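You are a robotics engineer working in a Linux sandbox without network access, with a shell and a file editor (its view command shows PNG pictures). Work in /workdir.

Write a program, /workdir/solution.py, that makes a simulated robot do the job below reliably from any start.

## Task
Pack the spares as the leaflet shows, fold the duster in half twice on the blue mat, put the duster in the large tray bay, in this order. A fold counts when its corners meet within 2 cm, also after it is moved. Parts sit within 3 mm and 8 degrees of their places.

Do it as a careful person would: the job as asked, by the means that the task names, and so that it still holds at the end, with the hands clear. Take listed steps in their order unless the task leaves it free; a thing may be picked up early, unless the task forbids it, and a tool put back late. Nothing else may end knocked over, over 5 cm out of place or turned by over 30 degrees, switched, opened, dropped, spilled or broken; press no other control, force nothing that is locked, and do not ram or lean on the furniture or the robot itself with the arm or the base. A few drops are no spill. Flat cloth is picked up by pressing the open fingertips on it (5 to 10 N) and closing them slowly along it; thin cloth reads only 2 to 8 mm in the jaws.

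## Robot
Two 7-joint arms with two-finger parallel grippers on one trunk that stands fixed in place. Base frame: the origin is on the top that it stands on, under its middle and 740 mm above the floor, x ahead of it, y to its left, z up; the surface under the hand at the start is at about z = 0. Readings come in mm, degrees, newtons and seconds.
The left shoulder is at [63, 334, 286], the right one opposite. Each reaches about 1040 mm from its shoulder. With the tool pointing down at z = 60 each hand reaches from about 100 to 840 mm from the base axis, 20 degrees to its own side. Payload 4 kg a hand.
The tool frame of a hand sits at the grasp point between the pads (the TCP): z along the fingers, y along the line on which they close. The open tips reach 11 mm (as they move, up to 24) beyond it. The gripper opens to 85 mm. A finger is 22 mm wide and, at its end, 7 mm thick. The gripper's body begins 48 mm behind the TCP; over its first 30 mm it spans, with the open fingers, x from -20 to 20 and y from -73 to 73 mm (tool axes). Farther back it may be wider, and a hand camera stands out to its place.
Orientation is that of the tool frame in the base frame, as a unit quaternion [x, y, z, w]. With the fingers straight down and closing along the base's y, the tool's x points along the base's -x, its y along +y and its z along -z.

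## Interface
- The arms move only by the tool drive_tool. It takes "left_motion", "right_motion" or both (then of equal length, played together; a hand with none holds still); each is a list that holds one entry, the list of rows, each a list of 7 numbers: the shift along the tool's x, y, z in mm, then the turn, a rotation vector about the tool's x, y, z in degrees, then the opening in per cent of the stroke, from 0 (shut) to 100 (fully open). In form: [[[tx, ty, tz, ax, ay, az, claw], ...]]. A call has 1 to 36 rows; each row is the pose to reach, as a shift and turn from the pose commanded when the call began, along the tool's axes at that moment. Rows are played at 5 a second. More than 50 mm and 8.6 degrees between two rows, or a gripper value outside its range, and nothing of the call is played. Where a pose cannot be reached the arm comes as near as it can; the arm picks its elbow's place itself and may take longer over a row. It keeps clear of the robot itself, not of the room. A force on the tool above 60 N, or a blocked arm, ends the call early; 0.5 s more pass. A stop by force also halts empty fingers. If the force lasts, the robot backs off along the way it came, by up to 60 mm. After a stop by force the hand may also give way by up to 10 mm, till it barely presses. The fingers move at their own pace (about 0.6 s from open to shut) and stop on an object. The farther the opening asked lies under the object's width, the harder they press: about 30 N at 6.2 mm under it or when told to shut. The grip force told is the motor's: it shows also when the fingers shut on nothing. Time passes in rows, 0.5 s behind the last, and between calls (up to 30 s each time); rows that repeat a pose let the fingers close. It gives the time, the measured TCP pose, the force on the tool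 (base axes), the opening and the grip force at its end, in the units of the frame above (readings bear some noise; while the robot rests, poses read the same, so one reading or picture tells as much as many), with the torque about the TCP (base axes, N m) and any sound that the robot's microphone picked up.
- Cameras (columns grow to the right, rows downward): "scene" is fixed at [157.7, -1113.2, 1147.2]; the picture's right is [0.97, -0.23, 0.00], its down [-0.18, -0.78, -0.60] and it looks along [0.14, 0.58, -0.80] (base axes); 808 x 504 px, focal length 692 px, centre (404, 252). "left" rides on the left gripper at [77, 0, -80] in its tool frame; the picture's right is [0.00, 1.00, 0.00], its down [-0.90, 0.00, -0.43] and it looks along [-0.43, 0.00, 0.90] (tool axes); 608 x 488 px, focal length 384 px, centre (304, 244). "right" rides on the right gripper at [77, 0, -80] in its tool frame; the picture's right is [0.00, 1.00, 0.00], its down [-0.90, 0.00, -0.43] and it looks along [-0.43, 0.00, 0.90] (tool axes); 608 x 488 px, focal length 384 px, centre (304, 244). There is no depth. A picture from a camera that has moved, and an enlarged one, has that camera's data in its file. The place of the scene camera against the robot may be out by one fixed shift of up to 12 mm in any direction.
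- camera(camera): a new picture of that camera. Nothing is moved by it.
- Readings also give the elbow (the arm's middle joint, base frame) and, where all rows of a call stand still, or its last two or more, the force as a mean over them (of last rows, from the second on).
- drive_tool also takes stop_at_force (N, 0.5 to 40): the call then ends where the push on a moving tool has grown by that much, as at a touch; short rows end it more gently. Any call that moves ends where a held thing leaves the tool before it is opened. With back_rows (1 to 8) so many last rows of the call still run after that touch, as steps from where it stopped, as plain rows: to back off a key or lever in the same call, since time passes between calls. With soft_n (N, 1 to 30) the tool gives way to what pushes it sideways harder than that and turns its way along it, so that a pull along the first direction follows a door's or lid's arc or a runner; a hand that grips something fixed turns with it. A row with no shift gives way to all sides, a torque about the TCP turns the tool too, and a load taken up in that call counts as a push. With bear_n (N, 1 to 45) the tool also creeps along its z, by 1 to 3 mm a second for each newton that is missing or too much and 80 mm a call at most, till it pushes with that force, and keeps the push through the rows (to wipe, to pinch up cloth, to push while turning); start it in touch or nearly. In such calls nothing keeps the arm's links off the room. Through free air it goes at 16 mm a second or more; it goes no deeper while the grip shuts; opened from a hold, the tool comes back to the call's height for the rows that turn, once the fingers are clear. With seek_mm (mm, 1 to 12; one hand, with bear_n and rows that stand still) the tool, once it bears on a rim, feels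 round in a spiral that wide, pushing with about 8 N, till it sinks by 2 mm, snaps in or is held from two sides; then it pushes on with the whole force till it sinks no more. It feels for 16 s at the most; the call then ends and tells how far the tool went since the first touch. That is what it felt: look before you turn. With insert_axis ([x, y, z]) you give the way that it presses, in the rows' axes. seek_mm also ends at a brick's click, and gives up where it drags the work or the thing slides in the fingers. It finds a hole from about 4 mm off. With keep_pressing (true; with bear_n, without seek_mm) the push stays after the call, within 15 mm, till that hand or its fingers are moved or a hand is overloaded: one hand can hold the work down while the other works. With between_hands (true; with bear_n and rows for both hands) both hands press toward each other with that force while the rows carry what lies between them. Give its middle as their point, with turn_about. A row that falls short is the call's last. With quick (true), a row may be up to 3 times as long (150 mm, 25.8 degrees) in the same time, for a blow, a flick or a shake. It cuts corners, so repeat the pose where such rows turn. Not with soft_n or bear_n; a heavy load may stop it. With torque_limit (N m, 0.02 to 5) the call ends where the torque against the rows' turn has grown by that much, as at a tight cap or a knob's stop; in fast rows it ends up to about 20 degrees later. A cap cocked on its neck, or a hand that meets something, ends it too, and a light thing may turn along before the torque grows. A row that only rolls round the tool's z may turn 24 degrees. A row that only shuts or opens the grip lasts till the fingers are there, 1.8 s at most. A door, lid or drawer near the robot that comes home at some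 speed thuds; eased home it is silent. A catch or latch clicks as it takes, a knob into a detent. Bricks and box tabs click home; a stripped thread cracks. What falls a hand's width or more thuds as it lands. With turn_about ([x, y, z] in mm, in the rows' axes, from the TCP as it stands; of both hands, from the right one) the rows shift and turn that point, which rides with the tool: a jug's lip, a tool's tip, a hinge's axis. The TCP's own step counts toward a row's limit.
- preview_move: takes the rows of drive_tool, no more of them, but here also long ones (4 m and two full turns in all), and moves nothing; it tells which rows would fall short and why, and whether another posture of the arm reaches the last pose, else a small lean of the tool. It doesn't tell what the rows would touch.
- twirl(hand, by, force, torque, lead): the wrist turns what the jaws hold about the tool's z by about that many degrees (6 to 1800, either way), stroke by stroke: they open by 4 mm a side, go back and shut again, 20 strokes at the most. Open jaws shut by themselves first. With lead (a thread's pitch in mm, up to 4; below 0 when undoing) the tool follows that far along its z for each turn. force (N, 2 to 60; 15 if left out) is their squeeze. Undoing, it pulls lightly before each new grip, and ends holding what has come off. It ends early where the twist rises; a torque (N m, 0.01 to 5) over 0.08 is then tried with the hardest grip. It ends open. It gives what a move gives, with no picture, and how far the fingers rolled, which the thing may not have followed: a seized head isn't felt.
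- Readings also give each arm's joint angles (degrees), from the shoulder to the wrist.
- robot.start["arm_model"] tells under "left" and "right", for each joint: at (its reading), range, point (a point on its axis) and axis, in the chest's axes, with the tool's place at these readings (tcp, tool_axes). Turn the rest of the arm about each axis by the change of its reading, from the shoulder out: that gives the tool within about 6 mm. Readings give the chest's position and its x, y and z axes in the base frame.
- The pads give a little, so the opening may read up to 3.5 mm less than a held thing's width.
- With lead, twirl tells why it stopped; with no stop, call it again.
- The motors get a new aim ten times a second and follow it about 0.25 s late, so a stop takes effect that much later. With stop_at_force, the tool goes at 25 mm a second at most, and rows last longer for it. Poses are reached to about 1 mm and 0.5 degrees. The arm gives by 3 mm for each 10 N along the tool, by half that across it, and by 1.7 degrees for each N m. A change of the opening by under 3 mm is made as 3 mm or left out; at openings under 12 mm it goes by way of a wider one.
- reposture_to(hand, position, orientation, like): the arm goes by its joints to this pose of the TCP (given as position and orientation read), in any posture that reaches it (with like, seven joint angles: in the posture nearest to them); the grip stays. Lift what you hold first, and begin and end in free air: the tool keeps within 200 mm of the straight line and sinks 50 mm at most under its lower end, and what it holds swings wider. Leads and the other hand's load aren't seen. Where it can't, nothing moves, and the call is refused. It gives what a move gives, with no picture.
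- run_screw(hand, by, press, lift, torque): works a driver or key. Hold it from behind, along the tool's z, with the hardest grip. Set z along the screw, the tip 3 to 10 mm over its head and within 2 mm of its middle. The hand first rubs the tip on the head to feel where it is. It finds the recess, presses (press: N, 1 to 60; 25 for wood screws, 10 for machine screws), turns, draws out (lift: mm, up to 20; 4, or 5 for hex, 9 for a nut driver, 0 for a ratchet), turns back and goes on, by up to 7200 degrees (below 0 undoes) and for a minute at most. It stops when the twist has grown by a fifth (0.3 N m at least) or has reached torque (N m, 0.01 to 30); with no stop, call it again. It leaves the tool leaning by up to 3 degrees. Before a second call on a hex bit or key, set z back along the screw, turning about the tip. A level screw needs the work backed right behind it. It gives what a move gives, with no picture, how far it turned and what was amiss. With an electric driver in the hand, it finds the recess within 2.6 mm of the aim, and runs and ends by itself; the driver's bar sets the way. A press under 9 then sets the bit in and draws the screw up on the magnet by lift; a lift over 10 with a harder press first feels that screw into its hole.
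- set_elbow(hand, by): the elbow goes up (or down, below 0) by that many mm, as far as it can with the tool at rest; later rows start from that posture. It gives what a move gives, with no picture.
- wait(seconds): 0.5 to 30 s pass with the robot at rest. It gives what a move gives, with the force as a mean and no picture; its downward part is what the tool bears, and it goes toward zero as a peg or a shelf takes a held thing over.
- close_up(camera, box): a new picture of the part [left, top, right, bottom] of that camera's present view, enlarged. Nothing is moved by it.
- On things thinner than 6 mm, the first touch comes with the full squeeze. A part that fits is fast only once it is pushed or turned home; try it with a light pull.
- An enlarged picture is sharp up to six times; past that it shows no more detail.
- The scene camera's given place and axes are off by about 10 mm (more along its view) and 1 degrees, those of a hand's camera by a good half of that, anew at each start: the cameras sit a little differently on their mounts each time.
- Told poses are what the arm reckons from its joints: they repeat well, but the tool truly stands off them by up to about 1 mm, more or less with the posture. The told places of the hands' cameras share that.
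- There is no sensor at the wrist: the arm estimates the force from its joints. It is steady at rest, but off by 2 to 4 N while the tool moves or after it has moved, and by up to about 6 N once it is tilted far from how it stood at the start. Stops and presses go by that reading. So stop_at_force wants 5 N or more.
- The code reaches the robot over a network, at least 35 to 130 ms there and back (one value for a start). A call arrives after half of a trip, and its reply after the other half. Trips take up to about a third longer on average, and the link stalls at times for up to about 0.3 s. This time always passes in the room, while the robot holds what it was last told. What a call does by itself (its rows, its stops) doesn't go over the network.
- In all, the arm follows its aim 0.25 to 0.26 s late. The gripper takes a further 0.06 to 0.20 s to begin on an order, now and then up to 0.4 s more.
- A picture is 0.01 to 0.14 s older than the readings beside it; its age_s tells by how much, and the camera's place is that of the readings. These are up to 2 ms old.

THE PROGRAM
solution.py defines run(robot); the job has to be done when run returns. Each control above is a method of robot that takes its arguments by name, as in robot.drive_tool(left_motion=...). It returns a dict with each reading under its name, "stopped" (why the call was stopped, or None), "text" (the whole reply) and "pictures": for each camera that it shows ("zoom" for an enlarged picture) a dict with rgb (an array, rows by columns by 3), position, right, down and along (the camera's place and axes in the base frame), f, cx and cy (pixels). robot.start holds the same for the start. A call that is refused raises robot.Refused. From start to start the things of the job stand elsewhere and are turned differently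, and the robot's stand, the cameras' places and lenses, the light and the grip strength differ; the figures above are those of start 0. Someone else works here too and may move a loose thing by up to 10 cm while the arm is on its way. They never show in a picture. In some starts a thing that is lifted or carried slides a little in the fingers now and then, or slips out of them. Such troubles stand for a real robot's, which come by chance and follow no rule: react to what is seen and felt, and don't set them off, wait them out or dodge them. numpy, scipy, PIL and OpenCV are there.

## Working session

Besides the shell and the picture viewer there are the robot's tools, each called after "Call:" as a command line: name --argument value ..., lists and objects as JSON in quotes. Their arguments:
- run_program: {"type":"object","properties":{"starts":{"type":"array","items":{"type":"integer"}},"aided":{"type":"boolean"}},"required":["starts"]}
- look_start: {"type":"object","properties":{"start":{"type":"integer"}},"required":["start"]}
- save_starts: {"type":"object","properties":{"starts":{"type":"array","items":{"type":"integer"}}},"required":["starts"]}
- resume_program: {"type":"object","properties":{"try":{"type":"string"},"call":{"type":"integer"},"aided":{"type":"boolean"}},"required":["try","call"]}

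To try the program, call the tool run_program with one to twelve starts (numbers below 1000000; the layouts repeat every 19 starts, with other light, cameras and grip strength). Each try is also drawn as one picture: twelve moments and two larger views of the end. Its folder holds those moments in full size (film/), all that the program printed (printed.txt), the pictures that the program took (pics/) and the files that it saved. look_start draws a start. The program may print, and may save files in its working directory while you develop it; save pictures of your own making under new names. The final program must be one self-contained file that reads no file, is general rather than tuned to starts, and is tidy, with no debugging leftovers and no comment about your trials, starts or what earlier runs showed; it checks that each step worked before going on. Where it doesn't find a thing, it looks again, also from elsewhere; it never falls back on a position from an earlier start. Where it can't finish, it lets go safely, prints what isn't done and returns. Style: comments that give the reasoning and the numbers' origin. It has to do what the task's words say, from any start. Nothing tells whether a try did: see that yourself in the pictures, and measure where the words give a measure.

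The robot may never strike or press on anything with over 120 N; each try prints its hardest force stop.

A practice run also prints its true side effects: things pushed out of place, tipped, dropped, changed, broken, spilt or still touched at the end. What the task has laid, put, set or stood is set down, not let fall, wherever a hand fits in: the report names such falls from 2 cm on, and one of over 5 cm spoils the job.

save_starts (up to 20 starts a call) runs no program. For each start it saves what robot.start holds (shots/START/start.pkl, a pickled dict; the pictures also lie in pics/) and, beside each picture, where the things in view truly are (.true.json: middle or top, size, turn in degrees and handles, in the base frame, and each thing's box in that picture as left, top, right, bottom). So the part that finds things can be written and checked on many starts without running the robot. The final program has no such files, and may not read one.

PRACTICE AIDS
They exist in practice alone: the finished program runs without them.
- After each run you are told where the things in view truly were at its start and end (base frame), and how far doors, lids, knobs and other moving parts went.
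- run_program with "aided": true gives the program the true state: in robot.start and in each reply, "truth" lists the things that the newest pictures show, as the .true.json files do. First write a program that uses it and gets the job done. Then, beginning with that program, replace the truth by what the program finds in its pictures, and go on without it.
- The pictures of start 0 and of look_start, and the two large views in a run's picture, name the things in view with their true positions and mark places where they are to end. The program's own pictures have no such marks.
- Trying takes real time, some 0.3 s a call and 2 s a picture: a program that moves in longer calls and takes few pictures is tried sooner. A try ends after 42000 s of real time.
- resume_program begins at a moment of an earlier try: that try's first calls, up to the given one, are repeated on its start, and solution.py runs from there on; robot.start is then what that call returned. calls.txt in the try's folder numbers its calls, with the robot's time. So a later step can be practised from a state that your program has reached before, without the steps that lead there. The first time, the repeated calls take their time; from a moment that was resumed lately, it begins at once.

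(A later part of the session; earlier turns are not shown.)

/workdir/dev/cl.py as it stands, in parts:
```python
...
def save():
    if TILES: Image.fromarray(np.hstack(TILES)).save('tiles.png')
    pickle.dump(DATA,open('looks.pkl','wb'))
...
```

```bash
cd /workdir; cat dev/src/a_head.py dev/src/c_move.py dev/src/d_bench.py dev/src/f_outline.py dev/src/z_run.py
```

```text
"""Pack the spares, fold the duster twice on the mat and lay it in the large tray bay.

Lengths are in mm and angles in degrees. Sizes of the things are their catalogue sizes;
where the things stand is always read from the pictures of the two hand cameras.
"""
import cv2
import numpy as np
from scipy import ndimage
from scipy.optimize import least_squares
from scipy.spatial.transform import Rotation

HANDS = ("left", "right")
UP = np.array([0.0, 0.0, 1.0])
STROKE = 85.0                              # full opening of the jaws
CAMERA_AT = np.array([77.0, 0.0, -80.0])   # hand camera in the tool frame
CAMERA_TILT = 25.5                         # its axis against the tool's: asin(0.43)
WRIST = 310.0                              # TCP to the centre of the wrist
SHOULDER = {"left": np.array([63.0, 334, 286]), "right": np.array([63.0, -334, 286])}
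FOLDED_ARM = 262.0                         # least shoulder-to-wrist span the elbow allows

# The tray in its own frame: u along the rows of holders, v from the bay to the holders.
TRAY_HALF = (113.0, 165.0)
TRAY_FLOOR, TRAY_RIM = 4.0, 24.0
BAY_CENTRE = (0.0, -64.0)
DIVIDER = 31.0                             # v of the wall between the bay and the holders
RING_TOP, RING_WALL = 20.0, 3.0
MAT_HALF, MAT_TOP = 190.0, 3.0
DUSTER = 270.0                             # side of the open duster


class Spare:
    """A part. `bands` are its stretches as (colour, width, (from height, to height)), the telling one
    first; `tips` is the height above its foot at which the fingertips hold it; `seat` is its holder
    in the tray frame and `holder` that holder's colour."""

    def __init__(self, name, size, height, bands, tips, seat, holder):
        self.name, self.size, self.height, self.bands = name, size, height, bands
        self.tips, self.seat, self.holder = tips, seat, holder
        self.colour, _, self.band = bands[0]
        self.boxy = size[0] != size[1]
        self.two_headed = bands[0][0] == bands[-1][0]   # both ends look alike from afar
        self.radius = np.hypot(*size) / 2 if self.boxy else size[0] / 2
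        self.play = 1.0 if self.boxy else 1.5     # between it and its holder, each side
        self.skin, self.normals, self.paint = self.sample()
        self.colours = np.array([colour for colour, _, _ in bands])[self.paint]

    def sample(self):
        """Some 300 evenly spread points of the surface, with their normals and their band's number."""
        x, y, z = grid = np.mgrid[-20:20, -20:20, -2:66] + 0.5
        solid = np.zeros(x.shape, int)
        for k, (_, width, (low, high)) in enumerate(self.bands):
            across = (abs(x) < width / 2) & (abs(y) < self.size[1] / 2) if self.boxy else np.hypot(x, y) < width / 2
            solid[across & (low < z) & (z < high)] = k + 1
        slope = -np.array(np.gradient(ndimage.gaussian_filter(np.float32(solid > 0), 1.0)))
        shell = np.flatnonzero((solid > 0) & ~ndimage.binary_erosion(solid > 0))
        chosen = np.random.default_rng(0).permutation(shell)[:300]
        normals = slope.reshape(3, -1).T[chosen]
        normals /= np.linalg.norm(normals, axis=1, keepdims=True) + 1e-9
        return grid.reshape(3, -1).T[chosen] + normals / 2, normals, solid.ravel()[chosen] - 1


def nozzle(colour, u):
    return Spare(colour + " nozzle", (18, 18), 46, ((colour, 18, (13, 31)), ("amber", 18, (0, 13))), 19, (u, 65), colour)


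# In the order of the leaflet's steps 2 to 7, each with the holder that the leaflet shows.
SPARES = (
    Spare("oil dropper", (30, 30), 74, (("amber", 30, (1, 47)), ("amber", 23, (47, 52)), ("plain", 16, (52, 64))),
          26, (-81, 129), "amber"),
    Spare("grease pot", (36, 36), 32, (("blue", 36, (24, 32)), ("plain", 34, (0, 24))), 20, (-27, 129), "blue"),
    Spare("test wire spool", (33, 33), 34, (("black", 33, (32, 34)), ("copper", 30, (2, 32)), ("black", 33, (0, 2))),
          20, (27, 129), "brown"),
    Spare("fuse pack", (36, 22), 32, (("plain", 36, (0, 32)),), 19, (81, 129), "bright"),
    Spare("spare sensor", (22, 22), 46, (("black", 22, (36, 46)), ("plain", 21, (0, 36))), 22, (81, 65), "black"),
    nozzle("green", 27), nozzle("yellow", -27), nozzle("red", -81),
)
RINGED = tuple(s for s in SPARES if s.holder in ("amber", "blue", "green", "yellow", "red"))   # these mark the tray


class Trouble(Exception):
    """A step that could not be finished."""


def heading(angle):
    a = np.radians(angle)
    return np.array([np.cos(a), np.sin(a), 0.0])


def bearing(d):
    return np.degrees(np.arctan2(d[1], d[0]))


def wrap(angle, period=360.0):
    return (angle + period / 2) % period - period / 2


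def unit(d):
    return d / max(np.linalg.norm(d), 1e-9)


def at_height(p, z):
    return np.array([p[0], p[1], z], float)


class Frame:
    """A place and a turn on the table; calling it maps (u, v, z) to the base frame."""

    def __init__(self, centre, yaw):
        self.centre, self.yaw = at_height(centre, 0), float(yaw)
        self.u, self.v = heading(yaw), heading(yaw + 90)

    def __call__(self, u, v, z=0.0):
        u, v, z = (np.asarray(x, float)[..., None] for x in (u, v, z))
        return self.centre + u * self.u + v * self.v + z * UP

    def local(self, p):
        d = np.asarray(p, float)[..., :2] - self.centre[:2]
        return np.stack([d @ self.u[:2], d @ self.v[:2]], -1)


# --------------------------------------------------------------------------- motion

def tip_length(gap):
    """How far the fingertips stand beyond the TCP: the linkage draws them back as the jaws open."""
    return float(np.interp(gap, (0, 20, 45, 60, STROKE), (24, 24, 21.5, 18, 11)))


class Pose:
    """A TCP pose. At yaw 0 the jaws close along the base's y, and the camera is always on the side
    yaw + 180. `lean` is a level vector: where the fingers point, and by how many degrees off plumb.
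    The wrists can turn from yaw -30 to 300, so yaws are never wrapped."""

    def __init__(self, place, yaw, lean=np.zeros(3), gap=None):
        self.place, self.yaw, self.lean, self.gap = np.array(place, float), yaw, np.array(lean, float), gap

    @property
    def turn(self):
        tip = Rotation.from_rotvec(np.cross(self.lean, UP), degrees=True)
        return tip * Rotation.from_euler("z", self.yaw, degrees=True) * Rotation.from_quat([0, 1, 0, 0])

    def but(self, **changes):
        return Pose(**{**vars(self), **changes})

    def shifted(self, d):
        return self.but(place=self.place + d)

    def toward(self, other, t):
        mix = [a + t * (b - a) for a, b in zip((self.place, self.yaw, self.lean), (other.place, other.yaw, other.lean))]
        return Pose(*mix, other.gap)

    def eased(self, hand, way=None):
        """Near its own foot the arm can't hold the tool plumb, as the elbow folds only so far. Lean the
        fingers toward `way` (by default toward the foot) until the wrist is far enough out."""
        way = unit(at_height(SHOULDER[hand] - self.place, 0)) if way is None else way
        for extra in np.arange(0, 45, 0.5):
            pose = self.but(lean=self.lean + extra * way)
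            if np.linalg.norm(pose.place - pose.turn.apply(WRIST * UP) - SHOULDER[hand]) >= FOLDED_ARM:
                break
        return pose

    @staticmethod
    def of_tips(tips, yaw, lean, gap):
        """The pose that has the middle between the fingertips at `tips`."""
        pose = Pose(tips, yaw, lean, gap)
        return pose.shifted(-pose.turn.apply(tip_length(gap) * UP))

    @staticmethod
    def looking(target, distance, yaw, slant=0.0, gap=0.0):
        """The pose whose camera looks at `target`, `slant` degrees off straight down."""
        pose = Pose(target, yaw, (CAMERA_TILT - slant) * heading(yaw + 180), gap)
        axis = np.array([-np.sin(np.radians(CAMERA_TILT)), 0, np.cos(np.radians(CAMERA_TILT))])
        return pose.shifted(-pose.turn.apply(distance * axis + CAMERA_AT))


class Arms:
    """Absolute moves on top of drive_tool, whose rows count from the pose last commanded."""

    def __init__(self, robot):
        self.robot, self.now = robot, robot.start
        self.aim, self.unsure = {}, set()
        for hand in HANDS:
            self.aim[hand] = self.measured(hand, 0.0).but(gap=min(self.width(hand), STROKE))

    def measured(self, hand, near=None):
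        turn = Rotation.from_quat(self.now[hand + "_orientation"])
        axis = turn.apply(UP)
        lean = unit(at_height(axis, 0)) * np.degrees(np.arccos(np.clip(-axis[2], -1, 1)))
        yaw = bearing((Rotation.from_rotvec(np.cross(UP, lean), degrees=True) * turn).apply([-1, 0, 0]))
        near = self.aim[hand].yaw if near is None else near
        gap = self.aim[hand].gap if hand in self.aim else None
        return Pose(self.now[hand + "_position"], near + wrap(yaw - near), lean, gap)

    def width(self, hand):
        return self.now[hand + "_gripper_width"]

    def force(self, hand):
        return np.array(self.now[hand + "_contact_force"], float)

    def motions(self, rows):
        """{hand: [Pose, ...]} as the robot takes it: along the tool's axes, from the pose last commanded."""
        motions = {}
        for hand, poses in rows.items():
            back = self.aim[hand].turn.inv()
            motions[hand + "_motion"] = [[
                [*back.apply(p.place - self.aim[hand].place).tolist(),
                 *(back * p.turn).as_rotvec(degrees=True).tolist(),
                 float(np.clip((p.gap or 0) / STROKE * 100, 0, 100))] for p in poses]]
        return motions

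    def can(self, rows):
        """Whether the arms could pass through {hand: [Pose, ...]}, by the robot's own reckoning."""
        return "fall short" not in self.robot.preview_move(**self.motions(rows))["text"]

    def play(self, rows, **options):
        """Drive through {hand: [Pose, ...]}. True if every row was played and reached."""
        for first in range(0, len(next(iter(rows.values()))), 36):
            chunk = {hand: poses[first:first + 36] for hand, poses in rows.items()}
            self.now = self.robot.drive_tool(**self.motions(chunk), **options)
            done = not self.now["stopped"]
            for hand, poses in chunk.items():
                self.aim[hand] = poses[-1]
                there = self.measured(hand)
                off = np.linalg.norm(there.place - poses[-1].place)
                twist = np.degrees((there.turn.inv() * poses[-1].turn).magnitude())
                loaded = np.linalg.norm(self.force(hand)) > 5
                # After a stop or a press the robot's aim is only roughly known, and a loaded arm gives:
                # take the reading for it, and once more when the hand is next in free air.
                if self.now["stopped"] or "bear_n" in options or off > 8 or twist > 3:
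                    self.aim[hand] = there
                    self.unsure.add(hand)
                    done = done and ("bear_n" in options or (off < 15 and twist < 5))
                elif not loaded and (hand in self.unsure or off > 2.5 or twist > 1):
                    self.aim[hand] = there
                    self.unsure.discard(hand)
            if not done:
                return False
        return True

    def go(self, step=45.0, ease=None, **ways):
        """Straight lines through the waypoints given as left= and right=, `step` mm a row. Other
        keywords go to drive_tool. A waypoint without a gap keeps the jaws as they are."""
        options = {k: ways.pop(k) for k in list(ways) if k not in HANDS}
        ways = {hand: way if isinstance(way, list) else [way] for hand, way in ways.items()}
        rows = {hand: [self.aim[hand]] for hand in ways}
        for goals in zip(*ways.values()):
            legs = {}
            for hand, goal in zip(ways, goals):
                start = rows[hand][-1]
                legs[hand] = start, goal.but(gap=start.gap if goal.gap is None else goal.gap).eased(hand, ease)
            # A row may turn by 8.6 degrees; 6.5 leaves room for the easing on the way.
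            count = int(np.ceil(max(max(np.linalg.norm(a.place - b.place) / step,
                                        (abs(a.yaw - b.yaw) + np.linalg.norm(a.lean - b.lean)) / 6.5, 0.1)
                                    for a, b in legs.values())))
            while True:
                new = {hand: [a] + [a.toward(b, k / count).eased(hand, ease) for k in range(1, count + 1)]
                       for hand, (a, b) in legs.items()}
                jerk = max((p.turn.inv() * q.turn).magnitude() for r in new.values() for p, q in zip(r, r[1:]))
                if np.degrees(jerk) < 8.3 or count > 100:
                    break
                count += 1 + count // 4
            for hand in ways:
                rows[hand] += new[hand][1:]
        return self.play({hand: r[1:] for hand, r in rows.items()}, **options)

    def reposture(self, hand, pose, joints):
        """Go there by the joints, into the posture nearest to these angles, if the robot finds a way."""
        try:
            self.now = self.robot.reposture_to(hand=hand, position=pose.place.tolist(),
                                               orientation=pose.turn.as_quat().tolist(), like=joints)
        except self.robot.Refused:
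            return
        self.aim[hand] = self.measured(hand, pose.yaw)

    def settle(self, hand, pose):
        """Go there and take out what the joints' friction leaves over, about a millimetre."""
        self.go(30.0, **{hand: pose})
        for _ in range(2):
            there = self.measured(hand)
            if np.linalg.norm((there.place - pose.place)[:2]) < 0.4:
                break
            self.aim[hand] = there
            self.go(**{hand: pose})

    def jaws(self, steps=1, **gaps):
        self.play({hand: [self.aim[hand].but(gap=self.aim[hand].gap + (gap - self.aim[hand].gap) * k / steps)
                          for k in range(1, steps + 1)] for hand, gap in gaps.items()})

    def lift(self, z, *hands, step=30.0):
        """Straight up to that height, for those of the hands that are lower."""
        ways = {h: self.aim[h].but(place=at_height(self.aim[h].place, z)) for h in hands if self.aim[h].place[2] < z}
        return self.go(step, **ways) if ways else True

    def touch(self, hand, depth, force=5.0):
        """Sink by `depth` at most, until something is felt. True if it was."""
        self.go(3.0, stop_at_force=force, **{hand: self.aim[hand].shifted(-depth * UP)})
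        return "force" in (self.now["stopped"] or "")


# --------------------------------------------------------------------------- the bench

PARKED = {"left": Pose((220, 110, 330), 135), "right": Pose((420, -470, 330), 135)}
ELBOW_UP = {"left": [54, -5, 0, 107, 0, 78, -2], "right": [-21, 10, 0, 91, 0, 79, -21]}   # joints there, with the rolls at 0
HOVER = 165.0   # TCP height from which what lies under the tool shows clear of the fingers and their load


class Bench:
    """The robot with what it has learnt about its cameras and the table."""

    def __init__(self, robot):
        self.robot, self.arms = robot, Arms(robot)
        self.mount = {hand: np.zeros(6) for hand in HANDS}
        self.white = {hand: np.ones(3) for hand in HANDS}
        self.tray = self.mat = None

    def look(self, hand, pose=None):
        if pose is not None:
            self.arms.go(**{hand: pose})
        picture = self.robot.camera(camera=hand)["pictures"][hand]
        return View(picture, self.mount[hand], self.white[hand])

    def park(self, hand):
        """Up and back toward the arm's own side, in one line: a stretched arm can't go straight up.
        Work near its foot can wind the upper arm round, which would cost it reach; that is undone here."""
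        arms, pose = self.arms, PARKED[hand]
        if np.linalg.norm(arms.aim[hand].place - pose.place) > 5:
            arms.go(**{hand: pose})
        if abs(np.subtract(arms.now[hand + "_joint angles"], ELBOW_UP[hand])).max() > 35:
            arms.reposture(hand, pose, ELBOW_UP[hand])

    def find_tray(self):
        """Look over the right arm's part of the table until the tray shows."""
        for x, y in ((400, -430), (480, -300), (420, -600), (300, -560), (560, -460)):
            tray = self.look("right", Pose((x, y, 330), 135)).tray()
            if tray is not None:
                self.tray = tray
                return
        raise Trouble("the tray was not found")

    def rings(self, view, reach, spares=RINGED):
        """Sightings of those empty holders that lie clear of the picture's edge and the fingers."""
        found = []
        for spare in spares:
            x, y = view.project(self.tray(*spare.seat, RING_TOP / 2))
            if 35 < x < 573 and 35 < y < (255 if abs(x - 304) < 150 else 300):
                centre, quality = view.holder(spare, self.tray, reach)
                if quality > 0.4:
                    found.append((view, spare, view.project(centre)))
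        return found

    def learn_tray(self):
        """Find the tray. Its grey floor tells the right camera's colour cast, its rings the true mount."""
        self.find_tray()
        # Near and far, turned and shifted: only so do a mount's shift and its twist come apart.
        views = [self.look("right", Pose(self.tray(u, v, z), self.tray.yaw + yaw)) for u, v, z, yaw in
                 ((-30, 30, 300, 180), (-20, 90, 170, 180), (-30, 70, 160, 265), (40, 110, 290, 265), (-30, 110, 170, 90))]
        floor = np.concatenate([view.plan(view.rgb, Frame(self.tray(u, -10), 0), TRAY_FLOOR, 16, 2).reshape(-1, 3)
                                for view in views for u in (-55, 55)])
        grey = np.median(floor[floor.min(axis=1) > 75], axis=0)   # not the fingers, nor outside the picture
        self.white["right"] = grey / grey[1]
        for view in views:
            view.set_white(self.white["right"])
        for reach in (20, 5):
            seen = [s for view in views for s in self.rings(view, reach)]
            if len(seen) < 10:
                return False
            self.mount["right"], self.tray, miss = fit_mount(
                views, lambda tray: [view.project(tray(*spare.seat, (TRAY_FLOOR + RING_TOP) / 2)) - px for view, spare, px in seen],
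                self.tray, self.mount["right"])
        log("calibrated right", self.mount["right"], len(seen), miss, self.tray.centre, self.tray.yaw)
        return miss < 0.6

    def learn_mat(self):
        """Find the mat, with its u toward the tray. Its blue and its edges calibrate the left camera."""
        for x, y in ((130, -110), (300, -100), (200, 50), (250, -220)):
            view = self.look("left", Pose.looking((x, y, 0), 480, 135))
            if (mat := view.mat()) is not None:
                break
        else:
            return False
        toward = bearing(self.tray.centre - mat.centre)
        self.mat = mat = Frame(mat.centre, toward + wrap(mat.yaw - toward, 90))
        blue = np.median(view.rgb[view.colour("mat") > 0.9], axis=0)
        self.white["left"] = blue / blue[1] / np.exp((-0.31, 0, 0.26))   # the mat's own colour under white light
        views = [self.look("left", Pose.looking(mat(u, v), distance, mat.yaw + yaw, slant)) for u, v, distance, yaw, slant in
                 ((-40, 40, 480, 180, 0), (-110, 150, 240, 180, 25), (-70, 90, 330, 100, 20), (90, 110, 250, 180, 5), (20, 90, 400, 260, 10))]
        for reach in (25, 6):
            seen = [(view, k, view.mat_edge(Frame(self.mat.centre, self.mat.yaw + k), reach)) for view in views for k in (0, 90, 180, 270)]
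            if sum(len(px) for _, _, px in seen) < 60:
                return False
            self.mount["left"], self.mat, miss = fit_mount(
                views, lambda mat: [(Frame(mat.centre, mat.yaw + k).local(view.hit(px, MAT_TOP))[:, 0] - MAT_HALF)
                                    * view.f / view.place[2] for view, k, px in seen], self.mat, self.mount["left"])
        log("calibrated left", self.mount["left"], sum(len(px) for _, _, px in seen), miss, self.mat.centre, self.mat.yaw, show=True)
        return miss < 0.6

    def get_bearings(self):
        self.arms.jaws(left=0, right=0)   # shut fingers hide least of the picture
        self.park("left")
        if not any(self.learn_tray() for _ in range(3)):
            raise Trouble("the right camera could not be calibrated on the tray's rings")
        self.park("right")
        if not any(self.learn_mat() for _ in range(3)):
            raise Trouble("the blue mat was not found")
        self.park("left")


# --------------------------------------------------------------------------- the duster's shape

class Corner:
    """A tip of the silhouette: where it is, the ways its two edges run, the angle between them, and
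    how like a square corner of one flat layer it is (0 to 1). A place on a hem may stand in for the
    corner that lies `short` mm farther on."""

    def __init__(self, place, edges, angle, clean, short=0.0):
        self.place, self.edges, self.angle, self.clean, self.short = place, edges, angle, clean, short


class Outline:
    """The duster's silhouette on the level z: `points` in the base frame, anticlockwise, a millimetre apart."""
    HALF = 400

    def __init__(self, view, z):
        self.view, self.frame = view, Frame(view.place, 0)
        cover = np.uint8(self.plan(view.colour("orange"), z) > 0.5)
        blobs = cv2.findContours(cv2.morphologyEx(cover, cv2.MORPH_OPEN, np.ones((3, 3), np.uint8)),
                                 cv2.RETR_EXTERNAL, cv2.CHAIN_APPROX_NONE)[0]
        blob = max(blobs, key=cv2.contourArea, default=None)
        self.area = 0.0 if blob is None else cv2.contourArea(blob)
        if self.area < 3500:   # the oil dropper has its colour too, but even a tight wad is larger
            self.area = 0.0
            return
        self.mask = cv2.drawContours(np.zeros_like(cover), [blob], 0, 1, -1) > 0
        ring = blob[:, 0, ::-1] - float(self.HALF)
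        ring = ring if cv2.contourArea(np.float32(ring), oriented=True) > 0 else ring[::-1]
        ring = ndimage.gaussian_filter1d(ring, 1.2, axis=0, mode="wrap")
        run = np.r_[0, np.cumsum(np.linalg.norm(np.diff(ring, axis=0), axis=1))]
        self.points = self.frame(*(np.interp(np.arange(run[-1]), run, x) for x in ring.T), z)
        self.middle = self.frame(*(np.argwhere(self.mask).mean(axis=0) - self.HALF), z)
        x, y = view.project(self.points).T
        # Shut fingers reach up to row 310 in the middle of the picture, their knuckles to row 420.
        self.whole = bool(np.all((abs(x - 304) < 298) & (y > 5) & (y < np.clip(250 + abs(x - 304), 304, 410))))
        # Where the cloth slopes, its nap shines pale; the edge of a layer casts a shadow.
        depth, light = (cv2.GaussianBlur(self.plan(image, z), (0, 0), 1.5) for image in (view.rg - view.bg, view.light))
        self.flat = self.mask & (depth > np.percentile(depth[self.mask], 85) - 0.22) & (np.hypot(*np.gradient(light)) < 0.02)

    def plan(self, image, z):
        return self.view.plan(image, self.frame, z, self.HALF, 1.0)

    def likeness(self, place, inward, angle, radius):
        """How well the cloth round `place` agrees with a flat wedge of that angle: overlap over union."""
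        u, v = np.mgrid[-radius:radius + 1, -radius:radius + 1]
        near = np.hypot(u, v) < radius
        wedge = near & (abs(wrap(bearing((u, v)) - inward)) < angle / 2)
        a, b = np.round(self.frame.local(place)).astype(int) + self.HALF
        mask, flat = (np.pad(m, radius)[a:a + len(u), b:b + len(u)] for m in (self.mask, self.flat))
        return (flat & wedge).sum() / (mask & near | wedge).sum()

    def corners(self):
        ahead, back = (np.roll(self.points, k, axis=0) - self.points for k in (-26, 26))
        angles = (bearing(back.T) - bearing(ahead.T)) % 360
        found = []
        for i in np.flatnonzero((angles == ndimage.minimum_filter1d(angles, 41, mode="wrap")) & (angles < 135)):
            ring = np.roll(self.points, -i, axis=0)
            found.append(Corner(ring[0], [unit(ring[40 * k] - ring[6 * k]) for k in (1, -1)], angles[i],
                                self.likeness(ring[0], bearing(ahead[i]) + angles[i] / 2, 90, 50)))
        return found

    def pairs(self):
        """Places that two hands might take: any two tips, or a clean corner and a place far along its hem.
        The corner at that hem's end is often doubled over, and only falls open if it is left free."""
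        corners = self.corners()
        pairs = [(a, b) for a in corners for b in corners if a is not b]
        for corner in (c for c in corners if c.clean > 0.6):
            ring = np.roll(self.points, -np.linalg.norm(self.points - corner.place, axis=1).argmin(), axis=0)
            for k in (1, -1):
                end, held = ring[240 * k % len(ring)], ring[220 * k % len(ring)]
                if np.linalg.norm(end - corner.place) > 232 and self.straight(corner.place, end):
                    back = unit(ring[190 * k] - end)
                    stand_in = Corner(end, [back], 180, self.likeness(held, bearing(back) - 90 * k, 180, 32), DUSTER - 240)
                    pairs += [(corner, stand_in), (stand_in, corner)]
        return pairs

    def straight(self, a, b):
        """Whether the silhouette runs straight from a to b."""
        along = a + np.linspace(0.1, 0.9, 17)[:, None] * (b - a)
        return np.linalg.norm(along[:, None] - self.points, axis=2).min(axis=1).max() < 12

    def edge(self, near, inward):
        """The place by `near` where a finger that comes along `inward` meets the silhouette."""
        way = Frame(near, bearing(inward))
        x, y = way.local(self.points).T
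        met = x[(abs(y) < 11) & (abs(x) < 45)]
        return way(np.median(met) if len(met) else 0.0, 0, near[2])

    def quad(self, yaw):
        """Corners of the four straight lines that fit it best, anticlockwise from the one nearest to yaw + 45."""
        centre, _, turn = cv2.minAreaRect(np.float32(self.points[:, :2]))
        lines = []
        for k in range(4):
            side = Frame(centre, yaw + wrap(turn - yaw, 90) + 90 * k)
            x, y = side.local(self.points).T
            on = self.points[(x > 0.5 * x.max()) & (abs(y) < 0.75 * abs(y).max()), :2]
            dx, dy, x0, y0 = cv2.fitLine(np.float32(on), cv2.DIST_L1, 0, 0.01, 0.001).ravel()
            lines.append((dy, -dx, dx * y0 - dy * x0))
        meets = np.cross(lines, np.roll(lines, -1, axis=0))
        return np.c_[meets[:, :2] / meets[:, 2:], np.full(4, self.points[0, 2])]

    def misfit(self, quad):
        """How far each corner of the quad is from the silhouette, and the silhouette at worst from its sides."""
        sides = np.float32(quad[:, :2])
        return (np.linalg.norm(quad[:, None] - self.points, axis=2).min(axis=1),
                max(abs(cv2.pointPolygonTest(sides, (float(x), float(y)), True)) for x, y, _ in self.points[::3]))


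def lengths(quad):
    """Of a quad's sides: far, left, near, right."""
    return np.linalg.norm(quad - np.roll(quad, -1, axis=0), axis=1)


def log(*words, show=False, snap=0):
    pass


def run(robot):
    bench = Bench(robot)
    bench.get_bearings()
    Packer(bench).pack_all()
```

```bash
cd /workdir; cat dev/ex.py dev/cl.py dev/dv.py dev/t.sh dev/r.sh dev/build.sh; sed -n 1,110p dev/src/b_see.py
```

```text
"""dev: experiment helpers"""
import sys,os,re; sys.path.insert(0,'/workdir/dev')
import dv, cl, main, numpy as np, cv2
from main import *
from PIL import Image
def variant(vs,first):
    return vs[(int(re.search(r'runs/(\d+)_',os.getcwd()).group(1))-first)%len(vs)]
SHOTS=[]
def keep(im,text='',size=(320,240)):
    im=cv2.resize(np.clip(im,0,255).astype(np.uint8),size,interpolation=cv2.INTER_AREA)
    cv2.putText(im,text,(2,12),0,.45,(255,255,255),1,cv2.LINE_AA); SHOTS.append(im)
    Image.fromarray(np.hstack(SHOTS)).save('shots.png')
def zoom(b,hand,target,half,text=''):
    pic=b.robot.camera(camera=hand)['pictures'][hand] if not hasattr(b,'_v') else None
    v=View(pic,b.mount[hand]); x,y=v.project(target); s=half*v.f/np.linalg.norm(target-v.place)
    box=[int(max(x-s*4/3,0)),int(max(y-s,0)),int(min(x+s*4/3,607)),int(min(y+s,487))]
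    r=b.robot.close_up(camera=hand,box=box); keep(r['pictures']['zoom']['rgb'],text); return r
def truth(b,r=None):
    r=r or b.robot.camera(camera='scene')
    t=next((t for t in r.get('truth',[]) if t['name']=='duster'),None)
    if not t or 'own_corners' not in t: return None
    C=np.array(t['own_corners']); return np.c_[b.mat.local(C),C[:,2]]
def show(C): return 'none' if C is None else ' '.join(','.join(str(int(round(x))) for x in c) for c in C)+f' |{cl.spread_of(C):.0f}'
def setup(robot,run,call):
    b=dv.restore(robot,run,call); a=b.arms
    for h in HANDS: a.aim[h]=a.measured(h,135).but(gap=a.width(h) if a.width(h)>12 else 0)
    return b,Folder(b),a,b.mat
def hem_at(o,p,inward):
    f=Frame(p,bearing(inward)); x,y=f.local(o.points).T
    m=(abs(y)<11)&(abs(x)<45); return f(np.median(x[m]),0,CLOTH_TOP)
def shove2(b,hem,inward,yaw,G,roll,force,out=8,hand='right',step=4):
    a=b.arms; w=G+out; yaw=135+wrap(yaw-135)
    g=Pose.of_tips(hem+(G-w/2)*inward,yaw,roll*inward,w)
    way=heading(yaw)*np.sign(heading(yaw)@(SHOULDER[hand]-hem))
    for _ in range(3): g=Pose.of_tips(hem+(G-w/2)*inward,yaw,Pose(g.place,yaw,roll*inward).eased(hand,way).lean,w)
    a.go(**{hand:g.shifted(60*UP)}); a.go(15.,**{hand:g.shifted(12*UP)}); a.touch(hand,21)
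    gaps=[w,w,w,*np.arange(w-step,12.5,-step),0,0,0]
    a.play({hand:[a.aim[hand].shifted(inward*(w-max(x,8))/2).but(gap=x) for x in gaps]},bear_n=force)
    return g,w
def unshove(b,g,w,inward,hand='right'):
    a=b.arms; p=a.aim[hand]
    a.play({hand:[p.shifted(-inward*(x-4)/2+1*UP).but(gap=x) for x in (14,22,30,w)]}); a.lift(70,hand,step=15)
def top(F,p,text,h=330,hand='left'):
    F.bench.park('left' if hand=='right' else 'right')
    o=F.view_of(hand,p,h); keep(o.view.plan(o.view.rgb,Frame(p,F.mat.yaw+90),8,160,1)[40:280],text); return o
SV=[]
def side(b,p,text,k=1):
    if not SV: SV.append(View(b.robot.camera(camera='scene')['pictures']['scene']))
    x,y=SV[0].project(p)
    r=b.robot.close_up(camera='scene',box=[int(x-80*k),int(y-60*k),int(x+80*k),int(y+60*k)]); keep(r['pictures']['zoom']['rgb'],text); print(text,show(truth(b,r)),b.arms.width('right'))
def shove3(b,hem,inward,yaw,G,h,force,end=0,look=None,out=8,r0=None,hand='right'):
    """roll grows so that both tips stay down on a step of h mm"""
    a=b.arms; w=G+out; yaw=135+wrap(yaw-135)
    way=heading(yaw)*np.sign(heading(yaw)@(SHOULDER[hand]-hem))
    def pose(x):
        roll=r0 if r0 is not None else np.degrees(h/(max(x,14)+7)); tips=at_height(hem,MAT_TOP+h/2)+(G-max(x,8)/2)*inward
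        g=Pose.of_tips(tips,yaw,roll*inward,x)
        for _ in range(3): g=Pose.of_tips(tips,yaw,Pose(g.place,yaw,roll*inward).eased(hand,way).lean,x)
        return g
    g=pose(w)
    a.go(**{hand:g.shifted(60*UP)}); a.go(15.,**{hand:g.shifted(12*UP)}); a.touch(hand,21)
    gaps=[w,w,w,*np.arange(w-4,max(12.5,end),-4),end,end,end]
    parts=[gaps] if look is None else [[x for x in gaps if lo<=x<hi] for hi,lo in((99,36),(36,22),(22,13),(13,0))]
    for part in parts:
        dz=a.aim[hand].place[2]-pose(a.aim[hand].gap).place[2]
        a.play({hand:[pose(x).shifted(dz*UP) for x in part]},bear_n=force)
        if look: look(part[-1])
    return g,w
def pat(F,*ps,n=10,yaw=225,hand='right'):
    a=F.arms
    for p in ps:
        a.go(**{hand:F.reach(hand,at_height(p,45),yaw)}); a.go(10.,**{hand:F.reach(hand,at_height(p,12),yaw)}); a.touch(hand,14,n); a.lift(70,hand,step=20)
FLAT={0:75,13:122,4:159,6:129}
def corner_err(b,q):
    """true corners against the quad's: (du,dv outward-positive, z)"""
    C=truth(b)
    if C is None: return 'none'
    Q=b.mat.local(q); out=[]
    for k in range(4):
        i=np.linalg.norm(C[:,:2]-Q[k],axis=1).argmin(); s=np.sign(Q[k]-Q.mean(0))
        out.append(','.join(str(int(round(x))) for x in (*((C[i,:2]-Q[k])*s),C[i,2])))
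    return '  '.join(out)
def zooms(b,o,ps,half,hand='left',text=''):
    v=o.view
    for p in ps:
        x,y=v.project(p); s=half*v.f/np.linalg.norm(p-v.place)
        r=b.robot.close_up(camera=hand,box=[int(max(x-s*4/3,0)),int(max(y-s,0)),int(min(x+s*4/3,607)),int(min(y+s,487))]); keep(r['pictures']['zoom']['rgb'],text)
def snaps(b,k=1.0):
    """scene close-up + truth at each log(..., snap=1)"""
    def snap(text,v):
        if v!=1: keep(v.rgb[130:430,104:504],f'{dv.start_no()}'+text); return ''
        if not SV: SV.append(View(b.robot.camera(camera='scene')['pictures']['scene']))
        p=b.arms.measured('right').place.copy(); p[2]=max(p[2]-90,15); x,y=SV[0].project(p)
        r=b.robot.close_up(camera='scene',box=[int(x-80*k),int(y-60*k),int(x+80*k),int(y+60*k)]); keep(r['pictures']['zoom']['rgb'],f'{dv.start_no()}'+text)
        return show(truth(b,r))
    dv.SNAP[0]=snap
    _m=Folder.measure
    def measure(s,hand,place,height,*x,**y):
        o,q=_m(s,hand,place,height,*x,**y)
        c=q.mean(0); big=max(lengths(q))>200
        im=o.view.plan(o.view.rgb,Frame(c,s.mat.yaw-90),8,200 if big else 107,1.25 if big else 2/3)
        keep(im[40:280,::-1],f'{dv.start_no()} top'); return o,q
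    Folder.measure=measure
"""dev: tiles of every duster outline with truth, choices"""
import sys; sys.path.insert(0,'/workdir/dev')
import dv, pickle, numpy as np, cv2; from dv import main
from main import *
from PIL import Image
TILES=[]; DATA=[]; TRUTH=[None]; MAT=[None]
def px(p):
    u,v=MAT[0].local(p).T; return np.stack([(290-v)*.5,(250-u)*.5],-1).round().astype(int)
def tile(view):
    m=MAT[0]; u,v=np.meshgrid(250-np.arange(230)*2.,290-np.arange(210)*2.,indexing='ij')
    if m.local(view.place)[0]>260: u=u+220; v=v-120
    q=view.project(m(u,v,5)).astype(np.float32)
    return np.ascontiguousarray(np.clip(cv2.remap(view.rgb,q[...,0],q[...,1],cv2.INTER_LINEAR),0,255).astype(np.uint8))
def save():
    if TILES: Image.fromarray(np.hstack(TILES)).save('tiles.png')
    pickle.dump(DATA,open('looks.pkl','wb'))
_look=Bench.look
def look(s,hand,pose=None):
    if pose is not None: s.arms.go(**{hand:pose})
    r=s.robot.camera(camera=hand); TRUTH[0]=next((t for t in r.get('truth',[]) if t['name']=='duster'),None)
    return View(r['pictures'][hand],s.mount[hand],s.white[hand])
Bench.look=look
def spread_of(C): return max(np.linalg.norm(a-b) for a in C for b in C)
_view_of=Folder.view_of
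_view_tail=Folder.view_tail
def view_of(s,hand=None,place=None,height=None):
    o=_view_of(s,hand,place,height) if hand else _view_tail(s); MAT[0]=s.mat; t=tile(o.view); T=TRUTH[0]; C=None
    if T and 'own_corners' in T:
        C=np.array(T['own_corners']); main.log(' truth',' '.join(','.join(str(int(round(x))) for x in c) for c in np.c_[s.mat.local(C),C[:,2]]),f'|{spread_of(C):.0f}',T['lies_open'])
        for p in px(C+(s.mat.u*-220+s.mat.v*120)*(s.mat.local(o.view.place)[0]>260)): cv2.circle(t,tuple(map(int,p)),2,(0,255,0),-1)
    cv2.putText(t,f"{dv.start_no()}:{dv.CALLS[0]} {o.area/729:.0f}%",(2,11),0,.4,(255,255,255),1,cv2.LINE_AA)
    TILES.append(t); DATA.append((dv.CALLS[0],C,T and T.get('lies_open'),list(s.sure),list(s.used))); save()
    return o
Folder.view_of=view_of; Folder.view_tail=view_of
_pinch=Folder.pinch
def pinch(s,grips,*a,**k):
    if TILES:
        for h,g in grips.items():
            c=g.place+g.turn.apply(22*UP); d=heading(g.yaw+90)*g.gap/2
            cv2.line(TILES[-1],*[tuple(map(int,px(c+k*d))) for k in(1,-1)],(0,255,255) if h=='left' else (255,0,255),1)
        save()
    return _pinch(s,grips,*a,**k)
Folder.pinch=pinch
import sys,os,pickle,re; sys.path.insert(0,'/workdir/dev')
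import numpy as np, importlib, main
importlib.reload(main)
np.set_printoptions(precision=1,suppress=True,linewidth=170)
def fmt(w):
    if isinstance(w,(float,np.floating)): return f'{w:.2f}'.rstrip('0').rstrip('.')
    return str(w)
LOG=[]; BENCH=[]
SNAP=[None]
def log(*w,show=False,snap=0):
    if snap and SNAP[0]: w=(*w,SNAP[0](w[0],snap))
    s=' '.join(map(fmt,w)); LOG.append(s)
    with open('log.txt','a') as f: f.write(f'[{CALLS[0]}] '+s+'\n')
    if (show and not QUIET) or VERBOSE: print(s)
    if BENCH and BENCH[0].tray is not None:
        b=BENCH[0]; pickle.dump(dict(mount=b.mount,white=b.white,tray=(b.tray.centre,b.tray.yaw),mat=b.mat and (b.mat.centre,b.mat.yaw)),open('bench.pkl','wb'))
VERBOSE=False; QUIET=False; CALLS=[0]
main.log=log
_init=main.Bench.__init__
class Counted:
    def __init__(s,r): s._r=r
    def __getattr__(s,k):
        a=getattr(s._r,k)
        if not callable(a) or k=='Refused': return a
        def f(*x,**y):
            CALLS[0]+=1; r=a(*x,**y)
            if 'left_joint angles' in r:
                with open('joints.txt','a') as fj: fj.write(f"{CALLS[0]} "+' | '.join(' '.join(f'{x:.0f}' for x in (*r[h+'_position'],))+' : '+' '.join(f'{x:.0f}' for x in r[h+'_joint angles']) for h in main.HANDS)+'\n')
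            if k=='drive_tool':
                st=r['stopped']; note=[]
                if st and 'as was asked' not in st: note.append(st[:150])
                for h in main.HANDS:
                    F=np.array(r[h+'_contact_force'])
                    if np.linalg.norm(F)>12: note.append(f'{h} F {F}')
                    if r[h+'_elbow'][2]<260: note.append(f"{h} elbow {r[h+'_elbow']}")
                note+=[f'{q}: {str(r[q])[:100]}' for q in r if not q.startswith(('stops so far','left_','right_','chest','time_s','text','truth','pictures','stopped','left joints allow','right joints allow'))]
                if note: log('  !!',*note)
            return r
        return f
def init(s,robot): _init(s,Counted(robot)); BENCH[:]=[s]
main.Bench.__init__=init
def start_no(): return int(re.search(r'start(\d+)',os.getcwd()).group(1))
def restore(robot,run,call=0):
    """Bench with the calibration of an earlier try, for resume_program"""
    b=main.Bench(robot); d=pickle.load(open(f'/workdir/runs/{run}/bench.pkl','rb')); CALLS[0]=call
    b.mount,b.white,b.tray=d['mount'],d['white'],main.Frame(*d['tray']); b.mat=d['mat'] and main.Frame(*d['mat'])
    return b
_play=main.Arms.play
def play(s,rows,**o):
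    ok=_play(s,rows,**o)
    if not ok and not s.now['stopped']: log('  !! short',*[(h[0],(s.measured(h).place-r[-1].place).round().tolist()) for h,r in rows.items()])
    return ok
main.Arms.play=play
#!/bin/bash
# t.sh glob [regex]: cloth log lines
for r in /workdir/runs/$1; do echo "== ${r##*/}"; grep -E "${2:-truth|measure|held|askew|no pat|raised|shove|shut|hung|open|turned|!!}" $r/log.txt | grep -v '!! [a-z]* F \[[^]]*\]\( right F [^]]*\]\)\?$' | sed -E "s/  */ /g; s/\[ /[/g; s/ \]/]/g; s/([0-9][0-9])\.[0-9]* /\1 /g; s/\.[0-9]*\]/]/g" | cut -c1-${3:-150}; done
#!/bin/bash
# r.sh glob scale cols : problems + shots montage
cd /workdir; grep -h '!!' runs/$1/log.txt | grep -v ' F ' | cut -c1-180 | head -6; python3 dev/shots.py ${2:-1} ${3:-4} "$1"
#!/bin/bash
cat /workdir/dev/src/*.py > /workdir/dev/main.py


# --------------------------------------------------------------------------- pictures

def soft(margin, width):
    return np.clip(0.5 + margin / width, 0, 1).astype(np.float32)


class View:
    """A hand camera's picture with its corrected pose and white-balanced colour ratios."""

    def __init__(self, picture, mount=np.zeros(6), white=np.ones(3)):
        self.rgb = np.asarray(picture["rgb"], np.float32)
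        self.f = picture["f"]
        self.middle = np.array([picture["cx"], picture["cy"]]) - 0.5
        axes = np.array([picture[k] for k in ("right", "down", "along")], float).T
        self.told = np.array(picture["position"], float), Rotation.from_matrix(axes).as_matrix()
        self.set_mount(mount)
        self.set_white(white)

    def set_mount(self, mount):
        place, axes = self.told
        self.place = place + axes @ mount[:3]
        self.axes = axes @ Rotation.from_rotvec(mount[3:], degrees=True).as_matrix()

    def set_white(self, white):
        # Log ratios don't change with exposure or shade; the 6 counts tame the grain in the dark.
        logs = np.log(cv2.GaussianBlur(self.rgb, (0, 0), 0.7) / np.float32(white) + 6)
        self.rg, self.bg = logs[..., 0] - logs[..., 1], logs[..., 2] - logs[..., 1]
        self.light = logs[..., 1]
        self.maps = {}

    def project(self, points):
        q = (np.asarray(points, float) - self.place) @ self.axes
        return q[..., :2] / np.maximum(q[..., 2:], 1.0) * self.f + self.middle

    def hit(self, pixels, z):
        """Where the rays of these pixels meet the level z."""
        n = (np.asarray(pixels, float) - self.middle) / self.f
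        rays = np.concatenate([n, np.ones_like(n[..., :1])], -1) @ self.axes.T
        return self.place + rays * ((z - self.place[2]) / np.minimum(rays[..., 2:], -1e-3))

    def plan(self, image, frame, z, half, step, outside=0.0):
        """`image` redrawn as a map of the level z: index [i, j] is (u, v) = (i, j) * step - half."""
        g = np.arange(-half, half + step / 2, step)
        px = self.project(frame(g[:, None], g[None, :], z)).astype(np.float32)
        return cv2.remap(image, px[..., 0], px[..., 1], cv2.INTER_LINEAR, borderValue=outside)

    def colour(self, name):
        """How much each pixel has that colour, 0 to 1. The limits lie midway between the colour
        and what surrounds it: wood has rg 0.23 and bg -0.39, the tray 0 and 0, the mat -0.28 and 0.24."""
        if name not in self.maps:
            rg, bg = self.rg, self.bg
            rule = {
                "red": lambda: soft(rg - 0.6, 0.4) * soft(bg + 0.55, 0.15),
                "green": lambda: soft(-0.22 - rg, 0.4) * soft(-0.18 - bg, 0.15),
                "blue": lambda: soft(bg - 0.3, 0.35),
                "yellow": lambda: soft(-0.74 - bg, 0.45) * soft(0.36 - rg, 0.1),
                "amber": lambda: soft(rg - bg - 0.95, 0.4) * soft(0.56 - rg, 0.1) * soft(rg - 0.2, 0.1),
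                "copper": lambda: soft(rg - 0.5, 0.2) * soft(-0.5 - bg, 0.3),
                "brown": lambda: soft(rg - 0.17, 0.25) * soft(-0.3 - self.shade(), 0.2),
                "black": lambda: soft(-0.9 - self.shade(), 0.35) * soft(0.3 - abs(rg), 0.15) * soft(0.4 - abs(bg), 0.2),
                # Steel and white plastic: the tray, which sets the white balance, is 0.12 bluer than they are.
                "plain": lambda: np.maximum(self.colour("bright") * soft(rg - bg - 0.01, 0.04), soft(0.5 - rg + bg, 0.15)
                                            * soft(cv2.GaussianBlur(rg - bg, (0, 0), 1.5) - 0.06, 0.06) * soft(self.shade() + 1, 0.3)),
                "white": lambda: self.pale(0.19) * soft(self.shade() + 0.14, 0.15),
                "bright": lambda: self.pale(0.19) * soft(self.shade() - 0.1, 0.1),
                "wood": lambda: soft(0.11 - abs(rg - 0.24), 0.04) * soft(0.16 - abs(bg + 0.42), 0.06),
                "mat": lambda: soft(bg - rg - 0.1, 0.5),
                "orange": lambda: soft(rg - 0.42, 0.2) * soft(rg - bg - 0.7, 0.2),   # the duster has rg 0.6, bg -1
            }
            self.maps[name] = rule[name]()
        return self.maps[name]

    def pale(self, limit):
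        return soft(limit - abs(self.bg), 0.2) * soft(limit - 0.02 - abs(self.rg), 0.1)

    def shade(self):
        """Log lightness against the tray's floor (wood is 0.22 darker), as the exposure changes with the view."""
        if "shade" not in self.maps:
            grey = (abs(self.rg) < 0.03) & (abs(self.bg) < 0.04) & (self.light > np.median(self.light) - 0.3)
            wood = self.colour("wood") > 0.5
            level = np.percentile(self.light[grey], 70) if grey.mean() > 0.08 else \
                np.median(self.light[wood]) + 0.22 if wood.mean() > 0.02 else np.median(self.light)
            self.maps["shade"] = self.light - level
        return self.maps["shade"]

    def outline(self, centre, size, band, yaw=0.0):
        """Pixel outline of an upright cylinder (equal sizes) or box between two heights."""
        if size[0] == size[1]:
            a = np.linspace(0, 2 * np.pi, 40, endpoint=False)
            u, v = np.cos(a), np.sin(a)
        else:
            u, v = np.array([1, 1, -1, -1]), np.array([1, -1, -1, 1])
        frame = Frame(centre, yaw)
        rims = [frame(u * size[0] / 2, v * size[1] / 2, z) for z in band]
        return cv2.convexHull(self.project(np.concatenate(rims)).astype(np.float32))[:, 0]

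    def match(self, likeness, shape, centre, z, reach):
        """Slide a silhouette over a colour map. `shape(paint, centre)` gives its inside and the part
        that may have any colour. Returns the best centre and the contrast to the fringe (1 is perfect)."""
        centre, quality = at_height(centre, z), 0.0
        for _ in range(2):
            px = self.project(centre)
            scale = self.f / max((centre - self.place) @ self.axes[:, 2], 40.0)
            half, slide = int(44 * scale) + 4, int(reach * scale) + 2
            corner = np.round(px).astype(int) - half
            if not (0 <= px[0] < likeness.shape[1] and 0 <= px[1] < likeness.shape[0]):
                return centre, 0.0
```

```bash
cd /workdir; ls runs | tail -12; ls runs/082*/ runs/082*/pics runs/083*/pics; cat solution.py; cat dev/shots.py
```

```text
072_start13
073_start13
074_start0
075_start4
076_start6
077_start6
078_start6
079_start6
080_start4
081_start6
082_start4
083_start4
runs/082_start4/:
bench.pkl
calls.txt
film
film.png
joints.txt
log.txt
looks.pkl
pics
printed.txt
shots.png
solution.py
tiles.png

runs/082_start4/pics:
273_left.json
273_left.png
275_left.json
275_left.png
277_left.json
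277_left.png
278_zoom.json
278_zoom.png
280_left.json
280_left.png
281_zoom.json
281_zoom.png
283_left.json
283_left.png
284_zoom.json
284_zoom.png
286_left.json
286_left.png
287_zoom.json
287_zoom.png
288_scene.json
288_scene.png

runs/083_start4/pics:
299_left.json
299_left.png
301_left.json
301_left.png
303_left.json
303_left.png
304_zoom.json
304_zoom.png
306_left.json
306_left.png
307_zoom.json
307_zoom.png
309_left.json
309_left.png
310_zoom.json
310_zoom.png
313_left.json
313_left.png
314_zoom.json
314_zoom.png
315_scene.json
315_scene.png
import sys; sys.path.insert(0,'/workdir/dev')
from ex import *
def run(robot):
    call=variant([228,251],82)
    b,F,a,mat=setup(robot,'080_start4',call); dv.QUIET=True
    o,q=F.measure('left',*((mat(45,85),460) if call==228 else (mat(100,85),330)))
    def shot(p,yaw,slant,t):
        b.arms.go(left=Pose.looking(at_height(p,6),230,yaw,slant)); zoom(b,'left',at_height(p,8),34,t)
    if call==228:
        for k,s in ((0,1),(1,-1)):
            p=q[k]-15*mat.v-15*s*mat.u
            shot(p,135,10,'top'); shot(p,225,40,'from far')
    else:
        p=q[0]-15*mat.v-15*mat.u
        shot(p,135,10,'top'); shot(p,225,35,'far'); shot(p,135,45,'right'); shot(p,180,55,'diag')
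    print(show(truth(b)))
import sys,glob
from PIL import Image
sc,cols=float(sys.argv[1]),int(sys.argv[2]); rows=[]
for pat in sys.argv[3:]:
    pat,_,sl=pat.partition('@')
    for f in sorted(glob.glob(f'/workdir/runs/{pat}/shots.png')):
        im=Image.open(f); ts=[im.crop((i,0,i+320,240)) for i in range(0,im.size[0],320)]
        if sl: ts=eval(f'ts[{sl}]')
        rows+=[ts[i:i+cols] for i in range(0,len(ts),cols)]
W=max(map(len,rows)); M=Image.new('RGB',(320*W,240*len(rows)))
for r,ts in enumerate(rows):
    for c,t in enumerate(ts): M.paste(t,(320*c,240*r))
M.resize((int(M.size[0]*sc),int(M.size[1]*sc)),Image.LANCZOS).save('/workdir/tmp/m.png')
```

```bash
cd /workdir; cat runs/082_start4/printed.txt | tail -3; python3 - <<'E'
from PIL import Image
import glob
fs=['runs/082_start4/pics/273_left.png','runs/082_start4/pics/277_left.png','runs/082_start4/pics/283_left.png','runs/083_start4/pics/303_left.png']
M=Image.new('RGB',(1216,976))
for i,f in enumerate(fs): M.paste(Image.open(f),((i%2)*608,(i//2)*488))
M.save('tmp/m.png')
E
cat runs/082_start4/pics/278_zoom.json
```

```text
173,150,4 160,156,9 -114,156,11 -105,157,4 |288
{"position": [371.1, -212.9, 230.8], "right": [-0.709, -0.7052, 0.0017], "down": [-0.694, 0.6981, 0.176], "along": [-0.1253, 0.1236, -0.9844], "f": 1494.8, "cx": 335.2, "cy": 203.1, "age_s": 0.021}
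```

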